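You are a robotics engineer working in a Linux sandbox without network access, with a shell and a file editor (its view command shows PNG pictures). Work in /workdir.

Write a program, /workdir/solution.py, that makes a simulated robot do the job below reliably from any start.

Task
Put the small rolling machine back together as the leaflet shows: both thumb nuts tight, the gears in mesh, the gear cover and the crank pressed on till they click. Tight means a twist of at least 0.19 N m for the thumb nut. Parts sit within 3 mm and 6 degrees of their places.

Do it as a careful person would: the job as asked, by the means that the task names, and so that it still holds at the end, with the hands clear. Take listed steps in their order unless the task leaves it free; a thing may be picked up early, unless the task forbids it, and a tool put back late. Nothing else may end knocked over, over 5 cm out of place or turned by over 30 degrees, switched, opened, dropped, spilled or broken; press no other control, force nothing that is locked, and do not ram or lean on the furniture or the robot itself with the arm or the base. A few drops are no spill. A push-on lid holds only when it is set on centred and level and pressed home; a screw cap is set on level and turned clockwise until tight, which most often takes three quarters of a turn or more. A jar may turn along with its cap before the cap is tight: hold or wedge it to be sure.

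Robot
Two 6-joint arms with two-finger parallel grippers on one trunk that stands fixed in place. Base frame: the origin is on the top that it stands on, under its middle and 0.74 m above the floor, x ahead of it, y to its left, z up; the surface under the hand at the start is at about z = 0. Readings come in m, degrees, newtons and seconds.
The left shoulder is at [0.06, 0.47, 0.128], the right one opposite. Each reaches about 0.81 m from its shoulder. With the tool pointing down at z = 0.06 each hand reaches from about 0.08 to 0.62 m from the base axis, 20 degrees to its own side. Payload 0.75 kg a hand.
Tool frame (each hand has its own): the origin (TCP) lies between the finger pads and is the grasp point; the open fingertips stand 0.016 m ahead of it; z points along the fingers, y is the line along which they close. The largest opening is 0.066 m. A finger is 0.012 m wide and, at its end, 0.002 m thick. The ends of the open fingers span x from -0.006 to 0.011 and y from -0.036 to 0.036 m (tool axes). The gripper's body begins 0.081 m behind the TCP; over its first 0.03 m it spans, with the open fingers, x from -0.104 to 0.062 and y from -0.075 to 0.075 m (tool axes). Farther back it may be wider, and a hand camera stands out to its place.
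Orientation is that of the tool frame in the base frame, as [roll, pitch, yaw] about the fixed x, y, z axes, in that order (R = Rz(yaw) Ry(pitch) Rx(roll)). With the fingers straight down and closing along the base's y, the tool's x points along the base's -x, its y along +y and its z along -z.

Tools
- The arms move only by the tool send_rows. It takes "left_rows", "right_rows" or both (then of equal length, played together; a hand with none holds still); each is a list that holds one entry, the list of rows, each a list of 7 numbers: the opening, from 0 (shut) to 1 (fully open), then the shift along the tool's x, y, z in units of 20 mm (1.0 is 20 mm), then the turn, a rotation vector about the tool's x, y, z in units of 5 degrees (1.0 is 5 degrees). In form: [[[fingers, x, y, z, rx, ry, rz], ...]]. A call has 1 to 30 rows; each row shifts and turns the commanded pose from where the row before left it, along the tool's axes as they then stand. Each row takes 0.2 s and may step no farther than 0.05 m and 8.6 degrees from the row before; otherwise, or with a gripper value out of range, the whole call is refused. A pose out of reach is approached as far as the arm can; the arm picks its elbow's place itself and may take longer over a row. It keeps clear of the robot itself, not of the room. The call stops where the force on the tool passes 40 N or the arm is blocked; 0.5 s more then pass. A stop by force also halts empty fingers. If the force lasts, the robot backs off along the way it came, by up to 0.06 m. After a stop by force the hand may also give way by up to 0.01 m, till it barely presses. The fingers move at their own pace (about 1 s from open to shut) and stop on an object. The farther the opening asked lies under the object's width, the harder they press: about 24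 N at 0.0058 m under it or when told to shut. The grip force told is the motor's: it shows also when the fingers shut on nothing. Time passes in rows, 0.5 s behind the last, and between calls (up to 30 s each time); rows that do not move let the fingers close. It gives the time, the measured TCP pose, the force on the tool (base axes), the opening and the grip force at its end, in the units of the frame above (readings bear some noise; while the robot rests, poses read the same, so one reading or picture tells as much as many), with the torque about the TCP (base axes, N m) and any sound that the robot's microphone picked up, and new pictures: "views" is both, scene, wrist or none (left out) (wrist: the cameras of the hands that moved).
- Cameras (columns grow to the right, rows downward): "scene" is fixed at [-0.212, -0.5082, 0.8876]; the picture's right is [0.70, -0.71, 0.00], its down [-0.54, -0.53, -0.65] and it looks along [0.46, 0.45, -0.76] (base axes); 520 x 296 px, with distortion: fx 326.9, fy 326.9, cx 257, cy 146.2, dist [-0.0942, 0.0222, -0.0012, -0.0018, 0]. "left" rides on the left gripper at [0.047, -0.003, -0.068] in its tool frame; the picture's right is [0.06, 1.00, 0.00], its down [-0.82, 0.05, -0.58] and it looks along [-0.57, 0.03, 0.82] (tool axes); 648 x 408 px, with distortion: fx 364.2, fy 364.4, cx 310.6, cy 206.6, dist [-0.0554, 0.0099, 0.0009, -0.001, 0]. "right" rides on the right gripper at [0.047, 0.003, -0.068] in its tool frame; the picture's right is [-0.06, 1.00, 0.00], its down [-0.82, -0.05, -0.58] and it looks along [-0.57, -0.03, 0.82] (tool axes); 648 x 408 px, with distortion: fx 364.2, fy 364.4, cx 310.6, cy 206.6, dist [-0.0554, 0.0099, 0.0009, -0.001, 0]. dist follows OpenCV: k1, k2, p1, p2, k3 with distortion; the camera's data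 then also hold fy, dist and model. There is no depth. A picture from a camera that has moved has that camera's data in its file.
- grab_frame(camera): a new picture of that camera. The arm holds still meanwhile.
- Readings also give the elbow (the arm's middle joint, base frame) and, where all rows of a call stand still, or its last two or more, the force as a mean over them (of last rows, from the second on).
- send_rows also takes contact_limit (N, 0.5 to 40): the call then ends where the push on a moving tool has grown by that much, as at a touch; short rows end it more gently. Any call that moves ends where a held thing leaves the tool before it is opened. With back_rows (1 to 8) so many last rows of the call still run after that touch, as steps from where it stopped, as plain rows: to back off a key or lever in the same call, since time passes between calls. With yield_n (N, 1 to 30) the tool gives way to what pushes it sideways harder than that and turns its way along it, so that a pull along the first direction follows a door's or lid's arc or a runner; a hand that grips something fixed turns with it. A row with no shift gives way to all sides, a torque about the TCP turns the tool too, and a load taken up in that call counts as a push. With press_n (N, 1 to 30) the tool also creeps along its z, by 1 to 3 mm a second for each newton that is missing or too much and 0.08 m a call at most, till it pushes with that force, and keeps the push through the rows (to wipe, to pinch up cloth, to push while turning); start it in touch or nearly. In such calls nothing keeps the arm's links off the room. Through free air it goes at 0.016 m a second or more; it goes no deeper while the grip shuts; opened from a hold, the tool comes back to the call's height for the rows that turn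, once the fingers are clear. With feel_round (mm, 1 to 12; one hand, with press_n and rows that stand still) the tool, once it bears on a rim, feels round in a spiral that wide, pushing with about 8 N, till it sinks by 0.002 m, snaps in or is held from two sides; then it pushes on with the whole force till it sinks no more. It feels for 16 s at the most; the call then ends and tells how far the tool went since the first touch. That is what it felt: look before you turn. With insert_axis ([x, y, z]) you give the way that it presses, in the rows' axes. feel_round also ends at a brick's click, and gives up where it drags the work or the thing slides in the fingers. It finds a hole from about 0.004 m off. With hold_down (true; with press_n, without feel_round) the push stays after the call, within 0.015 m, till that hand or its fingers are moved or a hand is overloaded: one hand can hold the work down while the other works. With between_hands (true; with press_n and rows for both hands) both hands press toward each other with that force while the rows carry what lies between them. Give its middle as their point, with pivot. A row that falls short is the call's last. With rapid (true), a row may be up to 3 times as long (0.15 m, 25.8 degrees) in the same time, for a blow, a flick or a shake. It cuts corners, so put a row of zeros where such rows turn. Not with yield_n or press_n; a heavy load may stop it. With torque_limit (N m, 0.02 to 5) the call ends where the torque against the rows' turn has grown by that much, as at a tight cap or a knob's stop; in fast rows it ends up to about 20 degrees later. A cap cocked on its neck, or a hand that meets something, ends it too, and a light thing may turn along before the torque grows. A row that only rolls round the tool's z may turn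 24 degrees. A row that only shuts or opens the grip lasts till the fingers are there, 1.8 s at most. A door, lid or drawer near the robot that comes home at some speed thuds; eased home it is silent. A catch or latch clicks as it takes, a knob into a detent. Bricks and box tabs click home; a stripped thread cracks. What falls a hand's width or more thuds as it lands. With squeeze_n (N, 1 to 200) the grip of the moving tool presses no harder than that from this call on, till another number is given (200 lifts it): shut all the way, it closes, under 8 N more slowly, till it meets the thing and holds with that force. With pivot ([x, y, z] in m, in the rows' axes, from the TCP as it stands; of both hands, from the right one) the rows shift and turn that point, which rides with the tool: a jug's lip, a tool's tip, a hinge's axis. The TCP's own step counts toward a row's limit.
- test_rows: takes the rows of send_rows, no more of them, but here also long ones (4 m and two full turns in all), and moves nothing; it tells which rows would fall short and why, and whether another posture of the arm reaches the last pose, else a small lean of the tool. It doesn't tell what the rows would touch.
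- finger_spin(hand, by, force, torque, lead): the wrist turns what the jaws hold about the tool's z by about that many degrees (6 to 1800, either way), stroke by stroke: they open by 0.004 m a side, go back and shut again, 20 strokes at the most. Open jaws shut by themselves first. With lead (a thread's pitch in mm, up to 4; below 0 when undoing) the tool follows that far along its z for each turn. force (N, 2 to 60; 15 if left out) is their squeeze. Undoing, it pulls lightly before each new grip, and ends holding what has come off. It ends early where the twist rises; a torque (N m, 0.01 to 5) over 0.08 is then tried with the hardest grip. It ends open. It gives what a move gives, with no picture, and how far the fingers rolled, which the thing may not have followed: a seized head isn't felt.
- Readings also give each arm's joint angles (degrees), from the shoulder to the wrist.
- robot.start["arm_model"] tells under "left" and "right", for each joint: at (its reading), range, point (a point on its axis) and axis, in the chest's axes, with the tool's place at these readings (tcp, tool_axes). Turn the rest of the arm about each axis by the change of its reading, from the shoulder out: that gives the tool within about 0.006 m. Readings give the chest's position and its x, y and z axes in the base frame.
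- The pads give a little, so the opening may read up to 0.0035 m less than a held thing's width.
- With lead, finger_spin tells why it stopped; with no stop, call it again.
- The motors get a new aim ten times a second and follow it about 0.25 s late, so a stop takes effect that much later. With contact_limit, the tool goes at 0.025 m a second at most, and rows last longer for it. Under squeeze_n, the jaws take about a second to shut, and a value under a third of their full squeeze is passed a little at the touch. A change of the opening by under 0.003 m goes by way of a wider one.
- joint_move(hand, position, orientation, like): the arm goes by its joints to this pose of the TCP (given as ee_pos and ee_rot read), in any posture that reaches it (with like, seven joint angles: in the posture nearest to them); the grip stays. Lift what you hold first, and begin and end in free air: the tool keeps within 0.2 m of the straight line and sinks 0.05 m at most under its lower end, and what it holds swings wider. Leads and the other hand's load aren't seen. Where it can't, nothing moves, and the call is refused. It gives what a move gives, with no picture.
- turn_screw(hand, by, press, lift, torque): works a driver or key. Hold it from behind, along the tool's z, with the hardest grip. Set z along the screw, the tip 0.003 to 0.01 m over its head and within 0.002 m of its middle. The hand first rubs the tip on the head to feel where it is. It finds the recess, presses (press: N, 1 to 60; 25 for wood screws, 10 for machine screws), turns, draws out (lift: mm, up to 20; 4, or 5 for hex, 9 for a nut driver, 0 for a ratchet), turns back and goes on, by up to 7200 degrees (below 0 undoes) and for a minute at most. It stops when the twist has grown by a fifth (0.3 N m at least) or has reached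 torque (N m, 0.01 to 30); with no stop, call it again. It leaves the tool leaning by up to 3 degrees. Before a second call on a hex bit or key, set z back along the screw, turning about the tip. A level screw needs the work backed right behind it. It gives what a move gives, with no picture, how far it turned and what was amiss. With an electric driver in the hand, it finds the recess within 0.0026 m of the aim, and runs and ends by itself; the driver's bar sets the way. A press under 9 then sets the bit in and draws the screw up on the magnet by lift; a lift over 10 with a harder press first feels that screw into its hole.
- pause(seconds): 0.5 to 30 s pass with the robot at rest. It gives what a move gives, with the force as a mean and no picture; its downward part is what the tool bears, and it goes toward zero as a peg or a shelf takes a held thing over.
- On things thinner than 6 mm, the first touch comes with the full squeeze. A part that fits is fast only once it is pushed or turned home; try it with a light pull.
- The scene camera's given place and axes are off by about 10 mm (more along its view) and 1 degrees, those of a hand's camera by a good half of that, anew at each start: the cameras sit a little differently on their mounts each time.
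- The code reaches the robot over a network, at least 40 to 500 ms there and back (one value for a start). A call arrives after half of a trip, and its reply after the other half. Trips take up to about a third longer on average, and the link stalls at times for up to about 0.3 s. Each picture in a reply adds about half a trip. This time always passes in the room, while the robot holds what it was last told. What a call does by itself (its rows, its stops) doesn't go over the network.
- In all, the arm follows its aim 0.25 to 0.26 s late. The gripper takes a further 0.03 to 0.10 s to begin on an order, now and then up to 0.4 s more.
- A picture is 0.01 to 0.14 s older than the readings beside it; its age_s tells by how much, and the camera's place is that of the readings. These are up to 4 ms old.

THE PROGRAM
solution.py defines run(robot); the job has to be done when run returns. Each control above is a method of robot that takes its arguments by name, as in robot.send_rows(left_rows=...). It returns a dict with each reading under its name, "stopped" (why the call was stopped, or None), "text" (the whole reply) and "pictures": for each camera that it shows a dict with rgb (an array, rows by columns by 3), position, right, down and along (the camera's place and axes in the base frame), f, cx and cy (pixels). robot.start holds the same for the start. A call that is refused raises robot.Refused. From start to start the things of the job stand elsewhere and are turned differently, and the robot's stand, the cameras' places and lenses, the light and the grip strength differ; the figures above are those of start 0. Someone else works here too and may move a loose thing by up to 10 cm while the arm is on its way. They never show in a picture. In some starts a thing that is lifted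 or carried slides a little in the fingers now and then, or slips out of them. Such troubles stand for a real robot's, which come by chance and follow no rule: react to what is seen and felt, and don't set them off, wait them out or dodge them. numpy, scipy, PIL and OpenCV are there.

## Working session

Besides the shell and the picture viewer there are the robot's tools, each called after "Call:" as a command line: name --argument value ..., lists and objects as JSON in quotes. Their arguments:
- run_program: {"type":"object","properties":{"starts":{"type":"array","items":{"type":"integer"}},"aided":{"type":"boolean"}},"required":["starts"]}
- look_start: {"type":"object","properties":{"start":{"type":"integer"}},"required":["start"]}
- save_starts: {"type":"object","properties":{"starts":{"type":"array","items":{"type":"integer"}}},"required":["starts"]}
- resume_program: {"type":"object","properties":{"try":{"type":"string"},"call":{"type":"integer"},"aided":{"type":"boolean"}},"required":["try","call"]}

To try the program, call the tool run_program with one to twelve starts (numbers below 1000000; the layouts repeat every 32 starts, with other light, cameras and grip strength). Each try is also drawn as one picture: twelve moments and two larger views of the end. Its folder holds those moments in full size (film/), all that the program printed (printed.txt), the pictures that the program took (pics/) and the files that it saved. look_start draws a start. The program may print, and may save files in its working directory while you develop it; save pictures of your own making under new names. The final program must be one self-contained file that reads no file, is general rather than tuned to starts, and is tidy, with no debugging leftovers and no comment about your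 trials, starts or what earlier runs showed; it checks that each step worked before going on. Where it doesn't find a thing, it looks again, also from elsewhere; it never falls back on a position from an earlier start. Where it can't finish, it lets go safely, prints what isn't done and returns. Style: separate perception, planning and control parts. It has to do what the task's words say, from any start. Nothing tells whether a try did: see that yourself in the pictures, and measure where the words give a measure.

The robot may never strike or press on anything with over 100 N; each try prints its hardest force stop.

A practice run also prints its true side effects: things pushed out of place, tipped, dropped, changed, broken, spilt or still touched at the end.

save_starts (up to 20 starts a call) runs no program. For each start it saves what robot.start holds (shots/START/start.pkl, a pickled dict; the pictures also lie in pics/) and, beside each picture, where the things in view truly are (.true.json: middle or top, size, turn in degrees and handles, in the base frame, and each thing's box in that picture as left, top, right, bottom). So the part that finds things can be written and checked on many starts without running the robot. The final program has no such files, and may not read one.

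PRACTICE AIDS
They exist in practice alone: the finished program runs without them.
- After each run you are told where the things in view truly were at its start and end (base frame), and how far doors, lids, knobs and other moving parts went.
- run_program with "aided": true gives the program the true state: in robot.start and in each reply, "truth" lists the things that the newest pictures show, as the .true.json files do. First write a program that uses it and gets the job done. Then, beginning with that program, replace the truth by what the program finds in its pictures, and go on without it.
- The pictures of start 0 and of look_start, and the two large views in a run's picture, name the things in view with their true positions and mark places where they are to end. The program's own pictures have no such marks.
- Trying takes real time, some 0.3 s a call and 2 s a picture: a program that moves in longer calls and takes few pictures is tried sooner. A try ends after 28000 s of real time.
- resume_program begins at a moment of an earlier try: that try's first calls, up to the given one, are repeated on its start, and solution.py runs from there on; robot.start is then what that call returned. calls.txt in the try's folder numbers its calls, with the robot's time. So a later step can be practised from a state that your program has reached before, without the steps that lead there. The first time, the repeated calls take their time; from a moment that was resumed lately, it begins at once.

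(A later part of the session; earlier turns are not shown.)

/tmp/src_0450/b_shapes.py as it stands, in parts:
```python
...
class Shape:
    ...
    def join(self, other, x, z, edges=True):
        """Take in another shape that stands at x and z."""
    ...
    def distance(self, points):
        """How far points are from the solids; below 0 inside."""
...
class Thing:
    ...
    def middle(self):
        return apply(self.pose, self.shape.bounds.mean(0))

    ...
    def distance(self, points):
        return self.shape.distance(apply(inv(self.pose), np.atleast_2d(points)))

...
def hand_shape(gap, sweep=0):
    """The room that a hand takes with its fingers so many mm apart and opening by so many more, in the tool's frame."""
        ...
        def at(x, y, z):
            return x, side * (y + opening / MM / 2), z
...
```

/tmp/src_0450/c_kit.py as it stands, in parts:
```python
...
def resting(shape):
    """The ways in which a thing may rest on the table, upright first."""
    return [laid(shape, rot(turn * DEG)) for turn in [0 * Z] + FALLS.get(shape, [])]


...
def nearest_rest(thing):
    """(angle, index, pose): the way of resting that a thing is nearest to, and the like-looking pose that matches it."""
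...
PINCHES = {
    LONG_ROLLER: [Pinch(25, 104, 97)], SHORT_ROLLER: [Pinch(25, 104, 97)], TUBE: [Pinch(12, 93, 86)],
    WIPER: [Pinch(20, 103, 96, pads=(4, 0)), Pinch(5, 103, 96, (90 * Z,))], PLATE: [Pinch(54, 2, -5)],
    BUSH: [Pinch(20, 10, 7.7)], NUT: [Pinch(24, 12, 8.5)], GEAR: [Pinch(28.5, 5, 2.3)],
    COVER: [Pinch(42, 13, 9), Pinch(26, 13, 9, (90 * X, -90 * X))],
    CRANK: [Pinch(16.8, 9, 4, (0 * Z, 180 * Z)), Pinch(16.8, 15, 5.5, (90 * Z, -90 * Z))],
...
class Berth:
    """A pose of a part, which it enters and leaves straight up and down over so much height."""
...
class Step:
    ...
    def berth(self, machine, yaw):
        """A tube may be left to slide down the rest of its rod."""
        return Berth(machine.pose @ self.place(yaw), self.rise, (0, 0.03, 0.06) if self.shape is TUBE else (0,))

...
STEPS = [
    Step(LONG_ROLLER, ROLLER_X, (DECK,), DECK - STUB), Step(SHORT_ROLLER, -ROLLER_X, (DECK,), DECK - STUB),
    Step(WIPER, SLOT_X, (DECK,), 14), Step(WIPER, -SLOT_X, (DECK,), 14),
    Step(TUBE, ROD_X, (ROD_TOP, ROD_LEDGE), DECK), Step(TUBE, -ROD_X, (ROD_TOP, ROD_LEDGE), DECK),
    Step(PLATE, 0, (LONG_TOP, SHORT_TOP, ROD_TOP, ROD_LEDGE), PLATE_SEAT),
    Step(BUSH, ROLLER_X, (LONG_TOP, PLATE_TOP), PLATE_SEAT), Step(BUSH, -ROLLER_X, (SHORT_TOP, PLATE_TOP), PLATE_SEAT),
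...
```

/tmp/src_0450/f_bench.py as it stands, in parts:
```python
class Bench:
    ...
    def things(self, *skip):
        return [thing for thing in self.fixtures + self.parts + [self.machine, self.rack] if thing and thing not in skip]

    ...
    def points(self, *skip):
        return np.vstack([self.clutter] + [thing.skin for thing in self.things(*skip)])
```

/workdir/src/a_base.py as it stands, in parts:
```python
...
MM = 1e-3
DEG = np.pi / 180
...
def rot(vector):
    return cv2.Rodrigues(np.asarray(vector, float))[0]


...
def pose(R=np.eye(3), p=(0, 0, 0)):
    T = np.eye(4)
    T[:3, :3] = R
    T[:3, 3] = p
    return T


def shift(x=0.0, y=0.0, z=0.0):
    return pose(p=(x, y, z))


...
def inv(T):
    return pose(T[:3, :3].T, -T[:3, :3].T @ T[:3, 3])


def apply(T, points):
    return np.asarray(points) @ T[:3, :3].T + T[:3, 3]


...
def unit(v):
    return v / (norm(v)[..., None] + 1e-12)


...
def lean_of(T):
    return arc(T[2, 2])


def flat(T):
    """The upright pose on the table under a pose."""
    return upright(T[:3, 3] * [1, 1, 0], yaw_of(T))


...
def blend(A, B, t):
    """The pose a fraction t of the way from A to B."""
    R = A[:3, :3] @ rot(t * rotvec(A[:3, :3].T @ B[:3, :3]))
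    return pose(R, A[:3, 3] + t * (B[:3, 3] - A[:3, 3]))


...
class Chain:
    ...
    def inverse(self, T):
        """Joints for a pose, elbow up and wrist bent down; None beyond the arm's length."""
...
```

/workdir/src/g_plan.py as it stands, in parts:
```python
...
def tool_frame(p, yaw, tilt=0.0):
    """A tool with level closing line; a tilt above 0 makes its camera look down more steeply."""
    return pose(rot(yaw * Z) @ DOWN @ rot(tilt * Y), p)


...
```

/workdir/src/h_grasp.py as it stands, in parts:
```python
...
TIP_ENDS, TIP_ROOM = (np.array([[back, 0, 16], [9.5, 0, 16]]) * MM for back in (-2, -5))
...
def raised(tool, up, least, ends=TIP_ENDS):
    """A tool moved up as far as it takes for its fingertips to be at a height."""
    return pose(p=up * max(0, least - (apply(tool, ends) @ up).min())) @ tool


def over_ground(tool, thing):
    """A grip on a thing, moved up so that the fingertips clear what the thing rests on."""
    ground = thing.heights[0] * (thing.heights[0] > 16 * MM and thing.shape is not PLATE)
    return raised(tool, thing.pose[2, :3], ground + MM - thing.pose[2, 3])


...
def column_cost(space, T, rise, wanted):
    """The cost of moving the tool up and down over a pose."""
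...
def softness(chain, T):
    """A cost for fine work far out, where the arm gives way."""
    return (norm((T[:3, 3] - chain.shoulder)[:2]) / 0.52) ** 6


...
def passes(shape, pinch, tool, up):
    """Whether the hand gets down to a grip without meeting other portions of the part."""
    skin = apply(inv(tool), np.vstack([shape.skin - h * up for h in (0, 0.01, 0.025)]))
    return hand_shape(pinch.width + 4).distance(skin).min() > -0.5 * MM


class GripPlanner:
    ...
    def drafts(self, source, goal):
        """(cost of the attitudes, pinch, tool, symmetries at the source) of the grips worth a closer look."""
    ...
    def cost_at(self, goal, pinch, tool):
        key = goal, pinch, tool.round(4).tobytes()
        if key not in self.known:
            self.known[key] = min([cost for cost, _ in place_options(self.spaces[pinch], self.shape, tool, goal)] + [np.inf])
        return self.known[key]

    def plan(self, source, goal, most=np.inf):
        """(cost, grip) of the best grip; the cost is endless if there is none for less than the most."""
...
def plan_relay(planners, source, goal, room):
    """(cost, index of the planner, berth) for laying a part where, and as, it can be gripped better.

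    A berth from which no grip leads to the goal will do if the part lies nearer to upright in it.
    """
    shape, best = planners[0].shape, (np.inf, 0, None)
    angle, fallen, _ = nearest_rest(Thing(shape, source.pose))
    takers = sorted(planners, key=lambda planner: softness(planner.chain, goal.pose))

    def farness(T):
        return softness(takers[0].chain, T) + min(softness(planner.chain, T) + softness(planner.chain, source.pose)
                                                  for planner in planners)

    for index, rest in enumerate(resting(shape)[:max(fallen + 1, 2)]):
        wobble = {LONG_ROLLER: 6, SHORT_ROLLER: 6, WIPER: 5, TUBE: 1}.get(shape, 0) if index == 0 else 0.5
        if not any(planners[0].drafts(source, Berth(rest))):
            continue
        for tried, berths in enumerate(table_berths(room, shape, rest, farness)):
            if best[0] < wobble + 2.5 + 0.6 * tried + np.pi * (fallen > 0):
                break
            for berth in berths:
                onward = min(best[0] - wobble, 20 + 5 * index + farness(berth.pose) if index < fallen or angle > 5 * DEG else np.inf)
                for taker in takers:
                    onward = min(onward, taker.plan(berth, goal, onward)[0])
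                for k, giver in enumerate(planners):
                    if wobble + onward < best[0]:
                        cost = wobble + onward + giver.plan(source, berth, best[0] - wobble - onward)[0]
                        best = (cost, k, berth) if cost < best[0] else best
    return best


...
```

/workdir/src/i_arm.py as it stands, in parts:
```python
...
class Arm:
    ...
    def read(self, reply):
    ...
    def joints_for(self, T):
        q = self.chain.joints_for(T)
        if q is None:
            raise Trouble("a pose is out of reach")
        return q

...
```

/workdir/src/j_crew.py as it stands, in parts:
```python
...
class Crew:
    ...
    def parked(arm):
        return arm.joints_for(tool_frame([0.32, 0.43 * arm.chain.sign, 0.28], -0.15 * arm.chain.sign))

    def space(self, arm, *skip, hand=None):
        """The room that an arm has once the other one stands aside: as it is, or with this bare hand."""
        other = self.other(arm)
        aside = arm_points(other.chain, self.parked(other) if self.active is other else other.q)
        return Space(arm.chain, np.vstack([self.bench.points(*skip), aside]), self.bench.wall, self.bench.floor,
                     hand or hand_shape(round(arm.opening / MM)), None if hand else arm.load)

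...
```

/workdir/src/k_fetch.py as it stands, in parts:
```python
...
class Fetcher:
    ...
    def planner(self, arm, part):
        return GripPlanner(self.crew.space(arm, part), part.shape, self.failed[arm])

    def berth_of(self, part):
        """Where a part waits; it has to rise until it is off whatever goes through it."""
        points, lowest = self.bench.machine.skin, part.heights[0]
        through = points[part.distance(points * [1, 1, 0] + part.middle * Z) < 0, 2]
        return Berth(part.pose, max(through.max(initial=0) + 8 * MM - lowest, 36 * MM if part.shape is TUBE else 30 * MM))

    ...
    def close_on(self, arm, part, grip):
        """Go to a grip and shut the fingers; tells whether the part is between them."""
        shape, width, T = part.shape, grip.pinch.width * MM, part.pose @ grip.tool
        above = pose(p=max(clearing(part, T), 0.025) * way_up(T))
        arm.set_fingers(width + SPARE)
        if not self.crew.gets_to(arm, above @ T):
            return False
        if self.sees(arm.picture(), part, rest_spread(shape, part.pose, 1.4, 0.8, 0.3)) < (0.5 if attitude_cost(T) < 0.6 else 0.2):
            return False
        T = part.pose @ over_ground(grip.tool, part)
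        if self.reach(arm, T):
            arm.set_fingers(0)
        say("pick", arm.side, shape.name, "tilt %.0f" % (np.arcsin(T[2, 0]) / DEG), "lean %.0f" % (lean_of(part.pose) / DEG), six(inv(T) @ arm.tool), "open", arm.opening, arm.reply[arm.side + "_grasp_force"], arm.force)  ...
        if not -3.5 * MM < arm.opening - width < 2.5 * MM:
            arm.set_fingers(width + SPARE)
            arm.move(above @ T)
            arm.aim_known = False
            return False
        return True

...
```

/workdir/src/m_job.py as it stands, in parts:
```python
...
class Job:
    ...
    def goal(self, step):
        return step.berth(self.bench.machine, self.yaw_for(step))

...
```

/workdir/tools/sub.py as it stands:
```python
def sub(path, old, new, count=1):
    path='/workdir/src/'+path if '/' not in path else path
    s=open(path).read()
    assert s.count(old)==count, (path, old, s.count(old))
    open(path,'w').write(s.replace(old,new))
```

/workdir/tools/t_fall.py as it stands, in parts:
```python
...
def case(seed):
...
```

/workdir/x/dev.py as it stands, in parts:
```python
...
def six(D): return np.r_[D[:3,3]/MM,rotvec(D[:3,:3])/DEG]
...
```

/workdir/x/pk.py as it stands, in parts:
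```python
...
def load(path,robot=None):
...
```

```bash
cd /workdir; cp -r src /tmp/src_0600; cat >> src/h_grasp.py <<'EOF'


def cramp(space, room, points):
    """A cost for points on the table that a hand finds hard to get at."""
    low = 1 - np.minimum(room(points) / 0.035, 1)
    high = 1 - np.minimum(space.tree.query(points * [1, 1, 0] + 0.1 * Z, distance_upper_bound=0.13)[0] / 0.13, 1)
    spot = points.mean(0)
    return np.mean(low ** 2 + high) + 0.3 * softness(space.chain, pose(p=np.abs(spot) * [1, space.chain.sign, 0]))


def plan_shove(space, part, room):
    """(cost, first pose, last pose) of shut fingertips that push a fallen part to where it is less cramped."""
    skin, spot = part.skin, part.middle
    leeway = min(space.tree.query(skin)[0].min(), 6 * MM) - 1.5 * MM
    ways, best = [], (cramp(space, room, skin) - 0.02, None, None)
    for heading in np.arange(24) * 15 * DEG:
        way = rot(heading * Z)[:, 0]
        for length in np.arange(1, 15) * 5 * MM:
            if space.tree.query(skin + length * way)[0].min() < leeway:
                break
            if round(length / MM) % 15 == 10:
                ways.append((cramp(space, room, skin + length * way), heading, length))
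    for cost, heading, length in sorted(ways):
        way = rot(heading * Z)[:, 0]
        line = spot - np.arange(0, 0.15, MM)[:, None] * way
        start = line[np.flatnonzero(part.distance(line) < 11 * MM).max(initial=0)] * [1, 1, 0]
        for tilt, turn in itertools.product((0, 20, -20, 40, -40, 58, -58), (90, -90, 0, 180, 45, -45, 135, -135)):
            if cost + abs(tilt) / 500 >= best[0]:
                break
            first = tool_frame(start, heading + turn * DEG, tilt * DEG) @ pose(p=-TIP_ENDS.mean(0))
            first = raised(first, Z, max(spot[2] - 4 * MM, 1.2 * MM))
            last = pose(p=(length + 7 * MM) * way) @ first
            if all(column_cost(space, blend(first, last, t), 0.04, 5 * MM) < 3.5 for t in (0, 1, 0.5)) \
                    and space.hand.distance(apply(inv(first), np.vstack([skin, skin - 0.02 * Z]))).min() > 1.5 * MM:
                best = cost + abs(tilt) / 500, first, last
    return best if best[1] is not None else (np.inf, None, None)
EOF
cat > tools/t_shove.py <<'EOF'
exec(open('/workdir/tools/t_fall.py').read().split('def trial')[0])
def trial(seed):
    if isinstance(seed,str):
        job,n,tr=load(seed);step=STEPS[job.done];part=[p for p in job.bench.parts if p.shape is step.shape][0];i=-1;path=seed
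        for a in job.crew.arms: a.q=job.crew.parked(a)
        job.crew.active=None
    else:
        c=case(seed)
        if c is None: return
        job,step,part,i,path=c
    f=job.fetcher;b=job.bench;goal=job.goal(step);t0=time.time();o=[]
    near=min(b.things(part),key=lambda t:t.distance(part.skin).min())
    head='%s %s %s rest%d at %s gap %.0f %s:'%(seed,path[14:25],step.shape.name,i,(part.middle[:2]/MM).round(),near.distance(part.skin).min()/MM,near.shape.name)
    for _ in range(8):
        cost,arm,relay=f.plan(part,goal)
        if cost==np.inf:
            room=b.table.room(b.things(part));t1=time.time()
            c,A,B,arm=min(((*plan_shove(job.crew.space(a,part,hand=hand_shape(0)),part,room),a) for a in job.crew.arms),key=lambda p:p[0])
            if A is None: o.append('XXX(%.2f)'%cramp(job.crew.space(job.crew.left,part),room,part.skin));break
            d=(B-A)[:3,3];d-=7*MM*unit(d);o.append('S%s%s t%.0f %.2f>%.2f %.0fs'%(arm.side[0],(d[:2]/MM).round(),180-lean_of(A)/DEG,cramp(job.crew.space(arm,part),room,part.skin),c,time.time()-t1));part.pose=pose(p=d)@part.pose;continue
        c,g=f.planner(arm,part).plan(f.berth_of(part),relay or goal);T=part.pose@g.symmetry@g.tool
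        o.append('%s%.0f(%.0f)'%(arm.side[0].upper(),180-lean_of(T)/DEG,cost))
        if not relay: break
        part.pose=relay.pose;o.append('>%.0f'%(lean_of(relay.pose)/DEG))
    else: o.append('XXX loop')
    print(head,' '.join(o),'%.0fs'%(time.time()-t0),flush=True)
if __name__=='__main__':
    for s in sys.argv[1:]: trial(int(s) if s.isdigit() else s)
EOF
ls runs/053_start33/state* runs/052_start19/state*; grep -h STATE runs/052_start19/log.txt | tail -2
```

```text
runs/052_start19/state_106.gz
runs/052_start19/state_187.gz
runs/052_start19/state_302.gz
runs/052_start19/state_332.gz
runs/052_start19/state_377.gz
runs/052_start19/state_415.gz
runs/052_start19/state_462.gz
runs/052_start19/state_75.gz
runs/053_start33/state_105.gz
runs/053_start33/state_144.gz
runs/053_start33/state_180.gz
runs/053_start33/state_210.gz
runs/053_start33/state_253.gz
runs/053_start33/state_293.gz
runs/053_start33/state_339.gz
runs/053_start33/state_401.gz
runs/053_start33/state_437.gz
runs/053_start33/state_568.gz
runs/053_start33/state_69.gz
runs/053_start33/state_692.gz
runs/053_start33/state_726.gz
runs/053_start33/state_760.gz
runs/053_start33/state_790.gz
runs/053_start33/state_835.gz
415 STATE step 6 side plate clock 704 wall 554 cpu 80
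462 STATE failed clock 780 wall 624 cpu 100
```

```bash
cd /workdir; export OMP_NUM_THREADS=1 OPENBLAS_NUM_THREADS=1; (python tools/t_shove.py /workdir/runs/053_start33/state_835.gz /workdir/runs/052_start19/state_462.gz 3 4 14 17 20 32 > /tmp/a.txt 2>&1 &) ; timeout 550 python tools/t_shove.py 134 139 149 158 160 179 184 2>&1; sleep 5; cat /tmp/a.txt
```

```text
Traceback (most recent call last):
  File "/workdir/tools/t_shove.py", line 28, in <module>
    for s in sys.argv[1:]: trial(int(s) if s.isdigit() else s)
                           ~~~~~^^^^^^^^^^^^^^^^^^^^^^^^^^^^^^
  File "/workdir/tools/t_shove.py", line 18, in trial
    c,A,B,arm=min(((*plan_shove(job.crew.space(a,part,hand=hand_shape(0)),part,room),a) for a in job.crew.arms),key=lambda p:p[0])
              ~~~^^^^^^^^^^^^^^^^^^^^^^^^^^^^^^^^^^^^^^^^^^^^^^^^^^^^^^^^^^^^^^^^^^^^^^^^^^^^^^^^^^^^^^^^^^^^^^^^^^^^^^^^^^^^^^^^^
  File "/workdir/tools/t_shove.py", line 18, in <genexpr>
    c,A,B,arm=min(((*plan_shove(job.crew.space(a,part,hand=hand_shape(0)),part,room),a) for a in job.crew.arms),key=lambda p:p[0])
                     ~~~~~~~~~~^^^^^^^^^^^^^^^^^^^^^^^^^^^^^^^^^^^^^^^^^^^^^^^^^^^^^
  File "<string>", line 1861, in plan_shove
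  File "<string>", line 1851, in cramp
  File "<string>", line 1345, in <lambda>
  File "<string>", line 656, in sample
cv2.error: OpenCV(4.12.0) /io/opencv/modules/imgproc/src/imgwarp.cpp:1821: error: (-215:Assertion failed) ((map1.type() == CV_32FC2 || map1.type() == CV_16SC2) && map2.empty()) || (map1.type() == CV_32FC1 && map2.type() == CV_32FC1) in function 'remap'

Traceback (most recent call last):
  File "/workdir/tools/t_shove.py", line 28, in <module>
    for s in sys.argv[1:]: trial(int(s) if s.isdigit() else s)
                           ~~~~~^^^^^^^^^^^^^^^^^^^^^^^^^^^^^^
  File "/workdir/tools/t_shove.py", line 18, in trial
    c,A,B,arm=min(((*plan_shove(job.crew.space(a,part,hand=hand_shape(0)),part,room),a) for a in job.crew.arms),key=lambda p:p[0])
              ~~~^^^^^^^^^^^^^^^^^^^^^^^^^^^^^^^^^^^^^^^^^^^^^^^^^^^^^^^^^^^^^^^^^^^^^^^^^^^^^^^^^^^^^^^^^^^^^^^^^^^^^^^^^^^^^^^^^
  File "/workdir/tools/t_shove.py", line 18, in <genexpr>
    c,A,B,arm=min(((*plan_shove(job.crew.space(a,part,hand=hand_shape(0)),part,room),a) for a in job.crew.arms),key=lambda p:p[0])
                     ~~~~~~~~~~^^^^^^^^^^^^^^^^^^^^^^^^^^^^^^^^^^^^^^^^^^^^^^^^^^^^^
  File "<string>", line 1861, in plan_shove
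  File "<string>", line 1851, in cramp
  File "<string>", line 1345, in <lambda>
  File "<string>", line 656, in sample
cv2.error: OpenCV(4.12.0) /io/opencv/modules/imgproc/src/imgwarp.cpp:1821: error: (-215:Assertion failed) ((map1.type() == CV_32FC2 || map1.type() == CV_16SC2) && map2.empty()) || (map1.type() == CV_32FC1 && map2.type() == CV_32FC1) in function 'remap'
```

```bash
cd /workdir; export OMP_NUM_THREADS=1 OPENBLAS_NUM_THREADS=1; sed -i 's/room(points) \/ 0.035/room(points[None]) \/ 0.035/' src/h_grasp.py; (python tools/t_shove.py /workdir/runs/053_start33/state_835.gz /workdir/runs/052_start19/state_462.gz 3 4 14 17 20 32 > /tmp/a.txt 2>&1 &) ; timeout 550 python tools/t_shove.py 134 139 149 158 160 179 184 2>&1; sleep 5; cat /tmp/a.txt
```

```text
134 046_start23 nylon bush rest1 at [206.  54.] gap 30 machine: Sl[-68.  18.] t20 0.66>0.35 1s L19(2) 24s
139 046_start15 thumb nut rest2 at [34. 92.] gap 29 machine: XXX(0.67) 38s
149 040_start45 crank rest2 at [246. 127.] gap 3 machine: Sl[-53. -14.] t40 0.68>0.34 5s Sl[-49.  49.] t0 0.26>0.02 1s XXX(0.02) 45s
158 046_start15 nylon bush rest0 at [42. 49.] gap 7 mast: XXX(1.31) 115s
160 040_start36 nylon bush rest2 at [204. 160.] gap 3 machine: Sl[-70.   0.] t40 1.31>0.65 8s L36(2) 37s
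179 048_start25 blue wiper rest2 at [235.  79.] gap 3 brass gear: Sl[-18.  68.] t20 0.94>0.71 0s L30(12) >0 L18(1) 16s
184 040_start46 nylon bush rest1 at [113.  26.] gap 58 mast: Sr[-18.  68.] t0 0.59>0.38 3s L44(4) 30s
/workdir/runs/053_start33/state_835.gz 053_start33 crank rest-1 at [448. 181.] gap 93 rack: Sl[-53.  14.] t0 0.63>0.28 1s XXX(0.28) 20s
/workdir/runs/052_start19/state_462.gz 052_start19 side plate rest-1 at [438.  83.] gap 0 rest: Sr[-14.  53.] t40 1.24>0.94 3s L3(2) 4s
3 048_start15 blue wiper rest1 at [115.  98.] gap 24 machine: Sl[ 61. -35.] t20 0.59>0.33 0s L30(2) 49s
4 046_start22 blue wiper rest2 at [233. 122.] gap 14 nylon bush: Sl[-20.  35.] t20 0.37>0.34 3s L30(11) >0 L18(2) 16s
14 040_start42 thumb nut rest2 at [ 182. -164.] gap 10 gear cover: Sr[ 49. -49.] t20 0.68>0.27 2s R30(4) 62s
17 046_start22 brass gear rest1 at [375.  80.] gap 7 machine: Sl[ 39. -39.] t40 1.51>0.97 10s L6(9) >90 L48(5) 44s
20 048_start18 gear cover rest2 at [340. -11.] gap 14 machine: Sr[-68. -18.] t40 0.99>0.60 3s L42(7) >90 L42(3) 21s
32 048_start18 side plate rest0 at [341. -22.] gap 5 machine: Sr[-70.   0.] t20 0.86>0.64 1s L0(1) 6s
```

```bash
cd /workdir; export OMP_NUM_THREADS=1 OPENBLAS_NUM_THREADS=1; cat > /tmp/d.py <<'EOF'
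exec(open('/workdir/tools/t_fall.py').read().split('def trial')[0])
def dbg(job,step,part):
    f=job.fetcher;b=job.bench;goal=job.goal(step);src=f.berth_of(part)
    print('part',part.middle/MM,part.pose[:3,:3],nearest_rest(part)[:2],'machine',six(b.machine.pose))
    for arm in job.crew.arms:
        pl=f.planner(arm,part)
        for name,g in (('goal',goal),('up',Berth(shift(.3,.2*arm.chain.sign)))):
          for fixed,pinch,draft,starts in sorted(pl.drafts(src,g),key=lambda d:d[0])[:12]:
            for extra,turn in starts:
                p=Thing(part.shape,src.pose@turn);tool=over_ground(draft,p);T=p.pose@tool
                q=arm.chain.joints_for(T)
                print(arm.side,name,'%.1f'%fixed,PINCHES[part.shape].index(pinch),'tilt %.0f'%(180-lean_of(T)/DEG),'q',None if q is None else (q/DEG).round(),'col %.1f'%column_cost(pl.spaces[pinch],T,.03,.01),passes(part.shape,pinch,tool,p.pose[2,:3]),'at goal %.1f'%pl.cost_at(g,pinch,tool), 'inv',(arm.chain.inverse(T)/DEG).round() if q is None and arm.chain.inverse(T) is not None else '')
        break
job,n,tr=load('/workdir/runs/053_start33/state_835.gz');step=STEPS[job.done];part=[p for p in job.bench.parts if p.shape is step.shape][0]
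for a in job.crew.arms: a.q=job.crew.parked(a)
job.crew.active=None
part.pose=shift(-.053,.014)@part.pose
dbg(job,step,part)
job,step,part,i,path=case(149);part.pose=shift(-.102,.035)@part.pose
dbg(job,step,part)
EOF
python /tmp/d.py
```

```text
part [394.7  195.36  13.54] [[-0.6  -0.02  0.8 ]
 [ 0.8  -0.02  0.6 ]
 [ 0.    1.    0.03]] (np.float64(0.02831639028560757), 1) machine [ 259.09   59.87    0.5    -0.3    -0.17 -104.55]
left goal 2.1 1 tilt 40 q [  25.   42.   76.   36.   85. -127.] col inf True at goal inf inv 
left goal 2.1 1 tilt 40 q [25. 42. 75. 36. 86. 53.] col inf True at goal inf inv 
left goal 2.1 1 tilt 46 q [  23.   45.   74.   40.   90. -129.] col inf True at goal inf inv 
left goal 2.1 1 tilt 46 q [23. 45. 73. 40. 90. 51.] col inf True at goal inf inv 
left goal 2.1 1 tilt 34 q [  27.   39.   78.   32.   81. -125.] col inf True at goal inf inv 
left goal 2.1 1 tilt 34 q [26. 40. 78. 32. 82. 55.] col inf True at goal inf inv 
left goal 2.1 1 tilt 52 q [  22.   48.   71.   44.   94. -130.] col inf True at goal inf inv 
left goal 2.1 1 tilt 52 q [22. 48. 71. 44. 94. 50.] col inf True at goal inf inv 
left goal 2.1 1 tilt 28 q [  29.   37.   80.   27.   78. -122.] col 1.0 True at goal inf inv 
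left goal 2.1 1 tilt 28 q [28. 37. 80. 27. 78. 58.] col inf True at goal inf inv 
left goal 2.1 1 tilt 58 q [  21.   51.   69.   48.   98. -131.] col inf True at goal inf inv 
left goal 2.1 1 tilt 58 q [21. 51. 68. 48. 98. 49.] col inf True at goal inf inv 
left up 2.1 1 tilt 58 q [  21.   51.   69.   48.   98. -131.] col inf True at goal 0.2 inv 
left up 2.1 1 tilt 58 q [21. 51. 68. 48. 98. 49.] col inf True at goal 0.2 inv 
left up 2.1 1 tilt 52 q [  22.   48.   71.   44.   94. -130.] col inf True at goal 0.3 inv 
left up 2.1 1 tilt 52 q [22. 48. 71. 44. 94. 50.] col inf True at goal inf inv 
left up 2.1 1 tilt 46 q [  23.   45.   74.   40.   90. -129.] col inf True at goal inf inv 
left up 2.1 1 tilt 46 q [23. 45. 73. 40. 90. 51.] col inf True at goal inf inv 
left up 2.1 1 tilt 40 q [  25.   42.   76.   36.   85. -127.] col inf True at goal inf inv 
left up 2.1 1 tilt 40 q [25. 42. 75. 36. 86. 53.] col inf True at goal inf inv 
left up 2.1 1 tilt 34 q [  27.   39.   78.   32.   81. -125.] col inf True at goal inf inv 
left up 2.1 1 tilt 34 q [26. 40. 78. 32. 82. 55.] col inf True at goal inf inv 
left up 2.1 1 tilt 28 q [  29.   37.   80.   27.   78. -122.] col 1.0 True at goal inf inv 
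left up 2.1 1 tilt 28 q [28. 37. 80. 27. 78. 58.] col inf True at goal inf inv 
part [143.68 162.1    8.7 ] [[-0.75  0.    0.67]
 [-0.67 -0.   -0.75]
 [ 0.   -1.    0.  ]] (np.float64(0.0), 2) machine [302.09  96.78   0.     0.     0.    79.46]
left goal 2.1 1 tilt 60 q [ 61.  43.  87.  14. 106.   8.] col inf True at goal inf inv 
left goal 2.1 1 tilt 48 q [62. 35. 95. 13. 95.  8.] col inf True at goal inf inv 
left goal 2.1 1 tilt 42 q [62. 31. 98. 12. 89.  9.] col inf True at goal inf inv 
left goal 2.1 1 tilt 30 q [ 63.  23. 107.  10.  77.  10.] col inf True at goal inf inv 
left goal 2.1 1 tilt 60 q None col inf True at goal inf inv [  62.   42.   88.   12.  109. -169.]
left goal 2.1 1 tilt 48 q None col inf True at goal inf inv [  62.   34.   95.   11.   98. -169.]
left goal 2.1 1 tilt 42 q None col inf True at goal inf inv [  63.   30.   99.   10.   92. -169.]
left goal 2.1 1 tilt 30 q None col inf True at goal inf inv [  64.   22.  107.    8.   80. -168.]
left goal 2.1 1 tilt 54 q [ 61.  39.  91.  13. 100.   8.] col inf True at goal inf inv 
left goal 2.1 1 tilt 36 q [ 63.  27. 102.  11.  83.   9.] col inf True at goal inf inv 
left goal 2.1 1 tilt 54 q None col inf True at goal inf inv [  62.   38.   91.   11.  103. -169.]
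left goal 2.1 1 tilt 36 q None col inf True at goal inf inv [  63.   26.  103.    9.   86. -168.]
left up 2.1 1 tilt 60 q [ 61.  43.  87.  14. 106.   8.] col inf True at goal inf inv 
left up 2.1 1 tilt 48 q [62. 35. 95. 13. 95.  8.] col inf True at goal inf inv 
left up 2.1 1 tilt 42 q [62. 31. 98. 12. 89.  9.] col inf True at goal inf inv 
left up 2.1 1 tilt 30 q [ 63.  23. 107.  10.  77.  10.] col inf True at goal inf inv 
left up 2.1 1 tilt 60 q None col inf True at goal inf inv [  62.   42.   88.   12.  109. -169.]
left up 2.1 1 tilt 48 q None col inf True at goal inf inv [  62.   34.   95.   11.   98. -169.]
left up 2.1 1 tilt 42 q None col inf True at goal inf inv [  63.   30.   99.   10.   92. -169.]
left up 2.1 1 tilt 30 q None col inf True at goal inf inv [  64.   22.  107.    8.   80. -168.]
left up 2.1 1 tilt 54 q [ 61.  39.  91.  13. 100.   8.] col inf True at goal inf inv 
left up 2.1 1 tilt 36 q [ 63.  27. 102.  11.  83.   9.] col inf True at goal inf inv 
left up 2.1 1 tilt 54 q None col inf True at goal inf inv [  62.   38.   91.   11.  103. -169.]
left up 2.1 1 tilt 36 q None col inf True at goal inf inv [  63.   26.  103.    9.   86. -168.]
```

```bash
cd /workdir; export OMP_NUM_THREADS=1 OPENBLAS_NUM_THREADS=1; cat > /tmp/e.py <<'EOF'
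exec(open('tools/sub.py').read())
sub('h_grasp.py','''    A berth from which no grip leads to the goal will do if the part lies nearer to upright in it.
''','''    A berth from which no grip leads to the goal will do if the part lies nearer to upright in it,
    or at worst if it can be stood up from there.
''')
sub('h_grasp.py','''    for index, rest in enumerate(resting(shape)[:max(fallen + 1, 2)]):
''','''    def prospect(berth, index, most):
        if index < fallen or angle > 5 * DEG:
            most = min(most, 20 + 5 * index + farness(berth.pose))
        for taker in takers:
            most = min(most, taker.plan(berth, goal, most)[0])
        for taker, yaw in itertools.product(takers, (0, np.pi) if index == fallen > 0 and most > 40 else ()):
            most = min(most, 40 + taker.plan(berth, Berth(flat(berth.pose) @ pose(rot(yaw * Z))), most - 40)[0])
        return most

    for index, rest in enumerate(resting(shape)[:max(fallen + 1, 2)]):
''')
sub('h_grasp.py','''                onward = min(best[0] - wobble, 20 + 5 * index + farness(berth.pose) if index < fallen or angle > 5 * DEG else np.inf)
                for taker in takers:
                    onward = min(onward, taker.plan(berth, goal, onward)[0])
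                for k, giver in enumerate(planners):
                    if wobble + onward < best[0]:
                        cost = wobble + onward + giver.plan(source, berth, best[0] - wobble - onward)[0]
''','''                onward = wobble + prospect(berth, index, best[0] - wobble)
                for k, giver in enumerate(planners):
                    if onward < best[0] - 0.01:
                        cost = onward + giver.plan(source, berth, best[0] - onward)[0]
''')
EOF
python /tmp/e.py; (python tools/t_shove.py /workdir/runs/053_start33/state_835.gz 139 > /tmp/a.txt 2>&1 &) ; timeout 550 python tools/t_shove.py 149 20 2>&1; sleep 5; cat /tmp/a.txt
```

```text
149 040_start45 crank rest2 at [246. 127.] gap 3 machine: Sl[-53. -14.] t40 0.68>0.34 5s L12(46) >90 L48(6) >0 L18(2) 56s
20 048_start18 gear cover rest2 at [340. -11.] gap 14 machine: Sr[-68. -18.] t40 0.99>0.60 3s L42(7) >90 L42(3) 22s
/workdir/runs/053_start33/state_835.gz 053_start33 crank rest-1 at [448. 181.] gap 93 rack: L14(48) >90 L42(5) >0 L0(1) 22s
139 046_start15 thumb nut rest2 at [34. 92.] gap 29 machine: XXX(0.67) 46s
```

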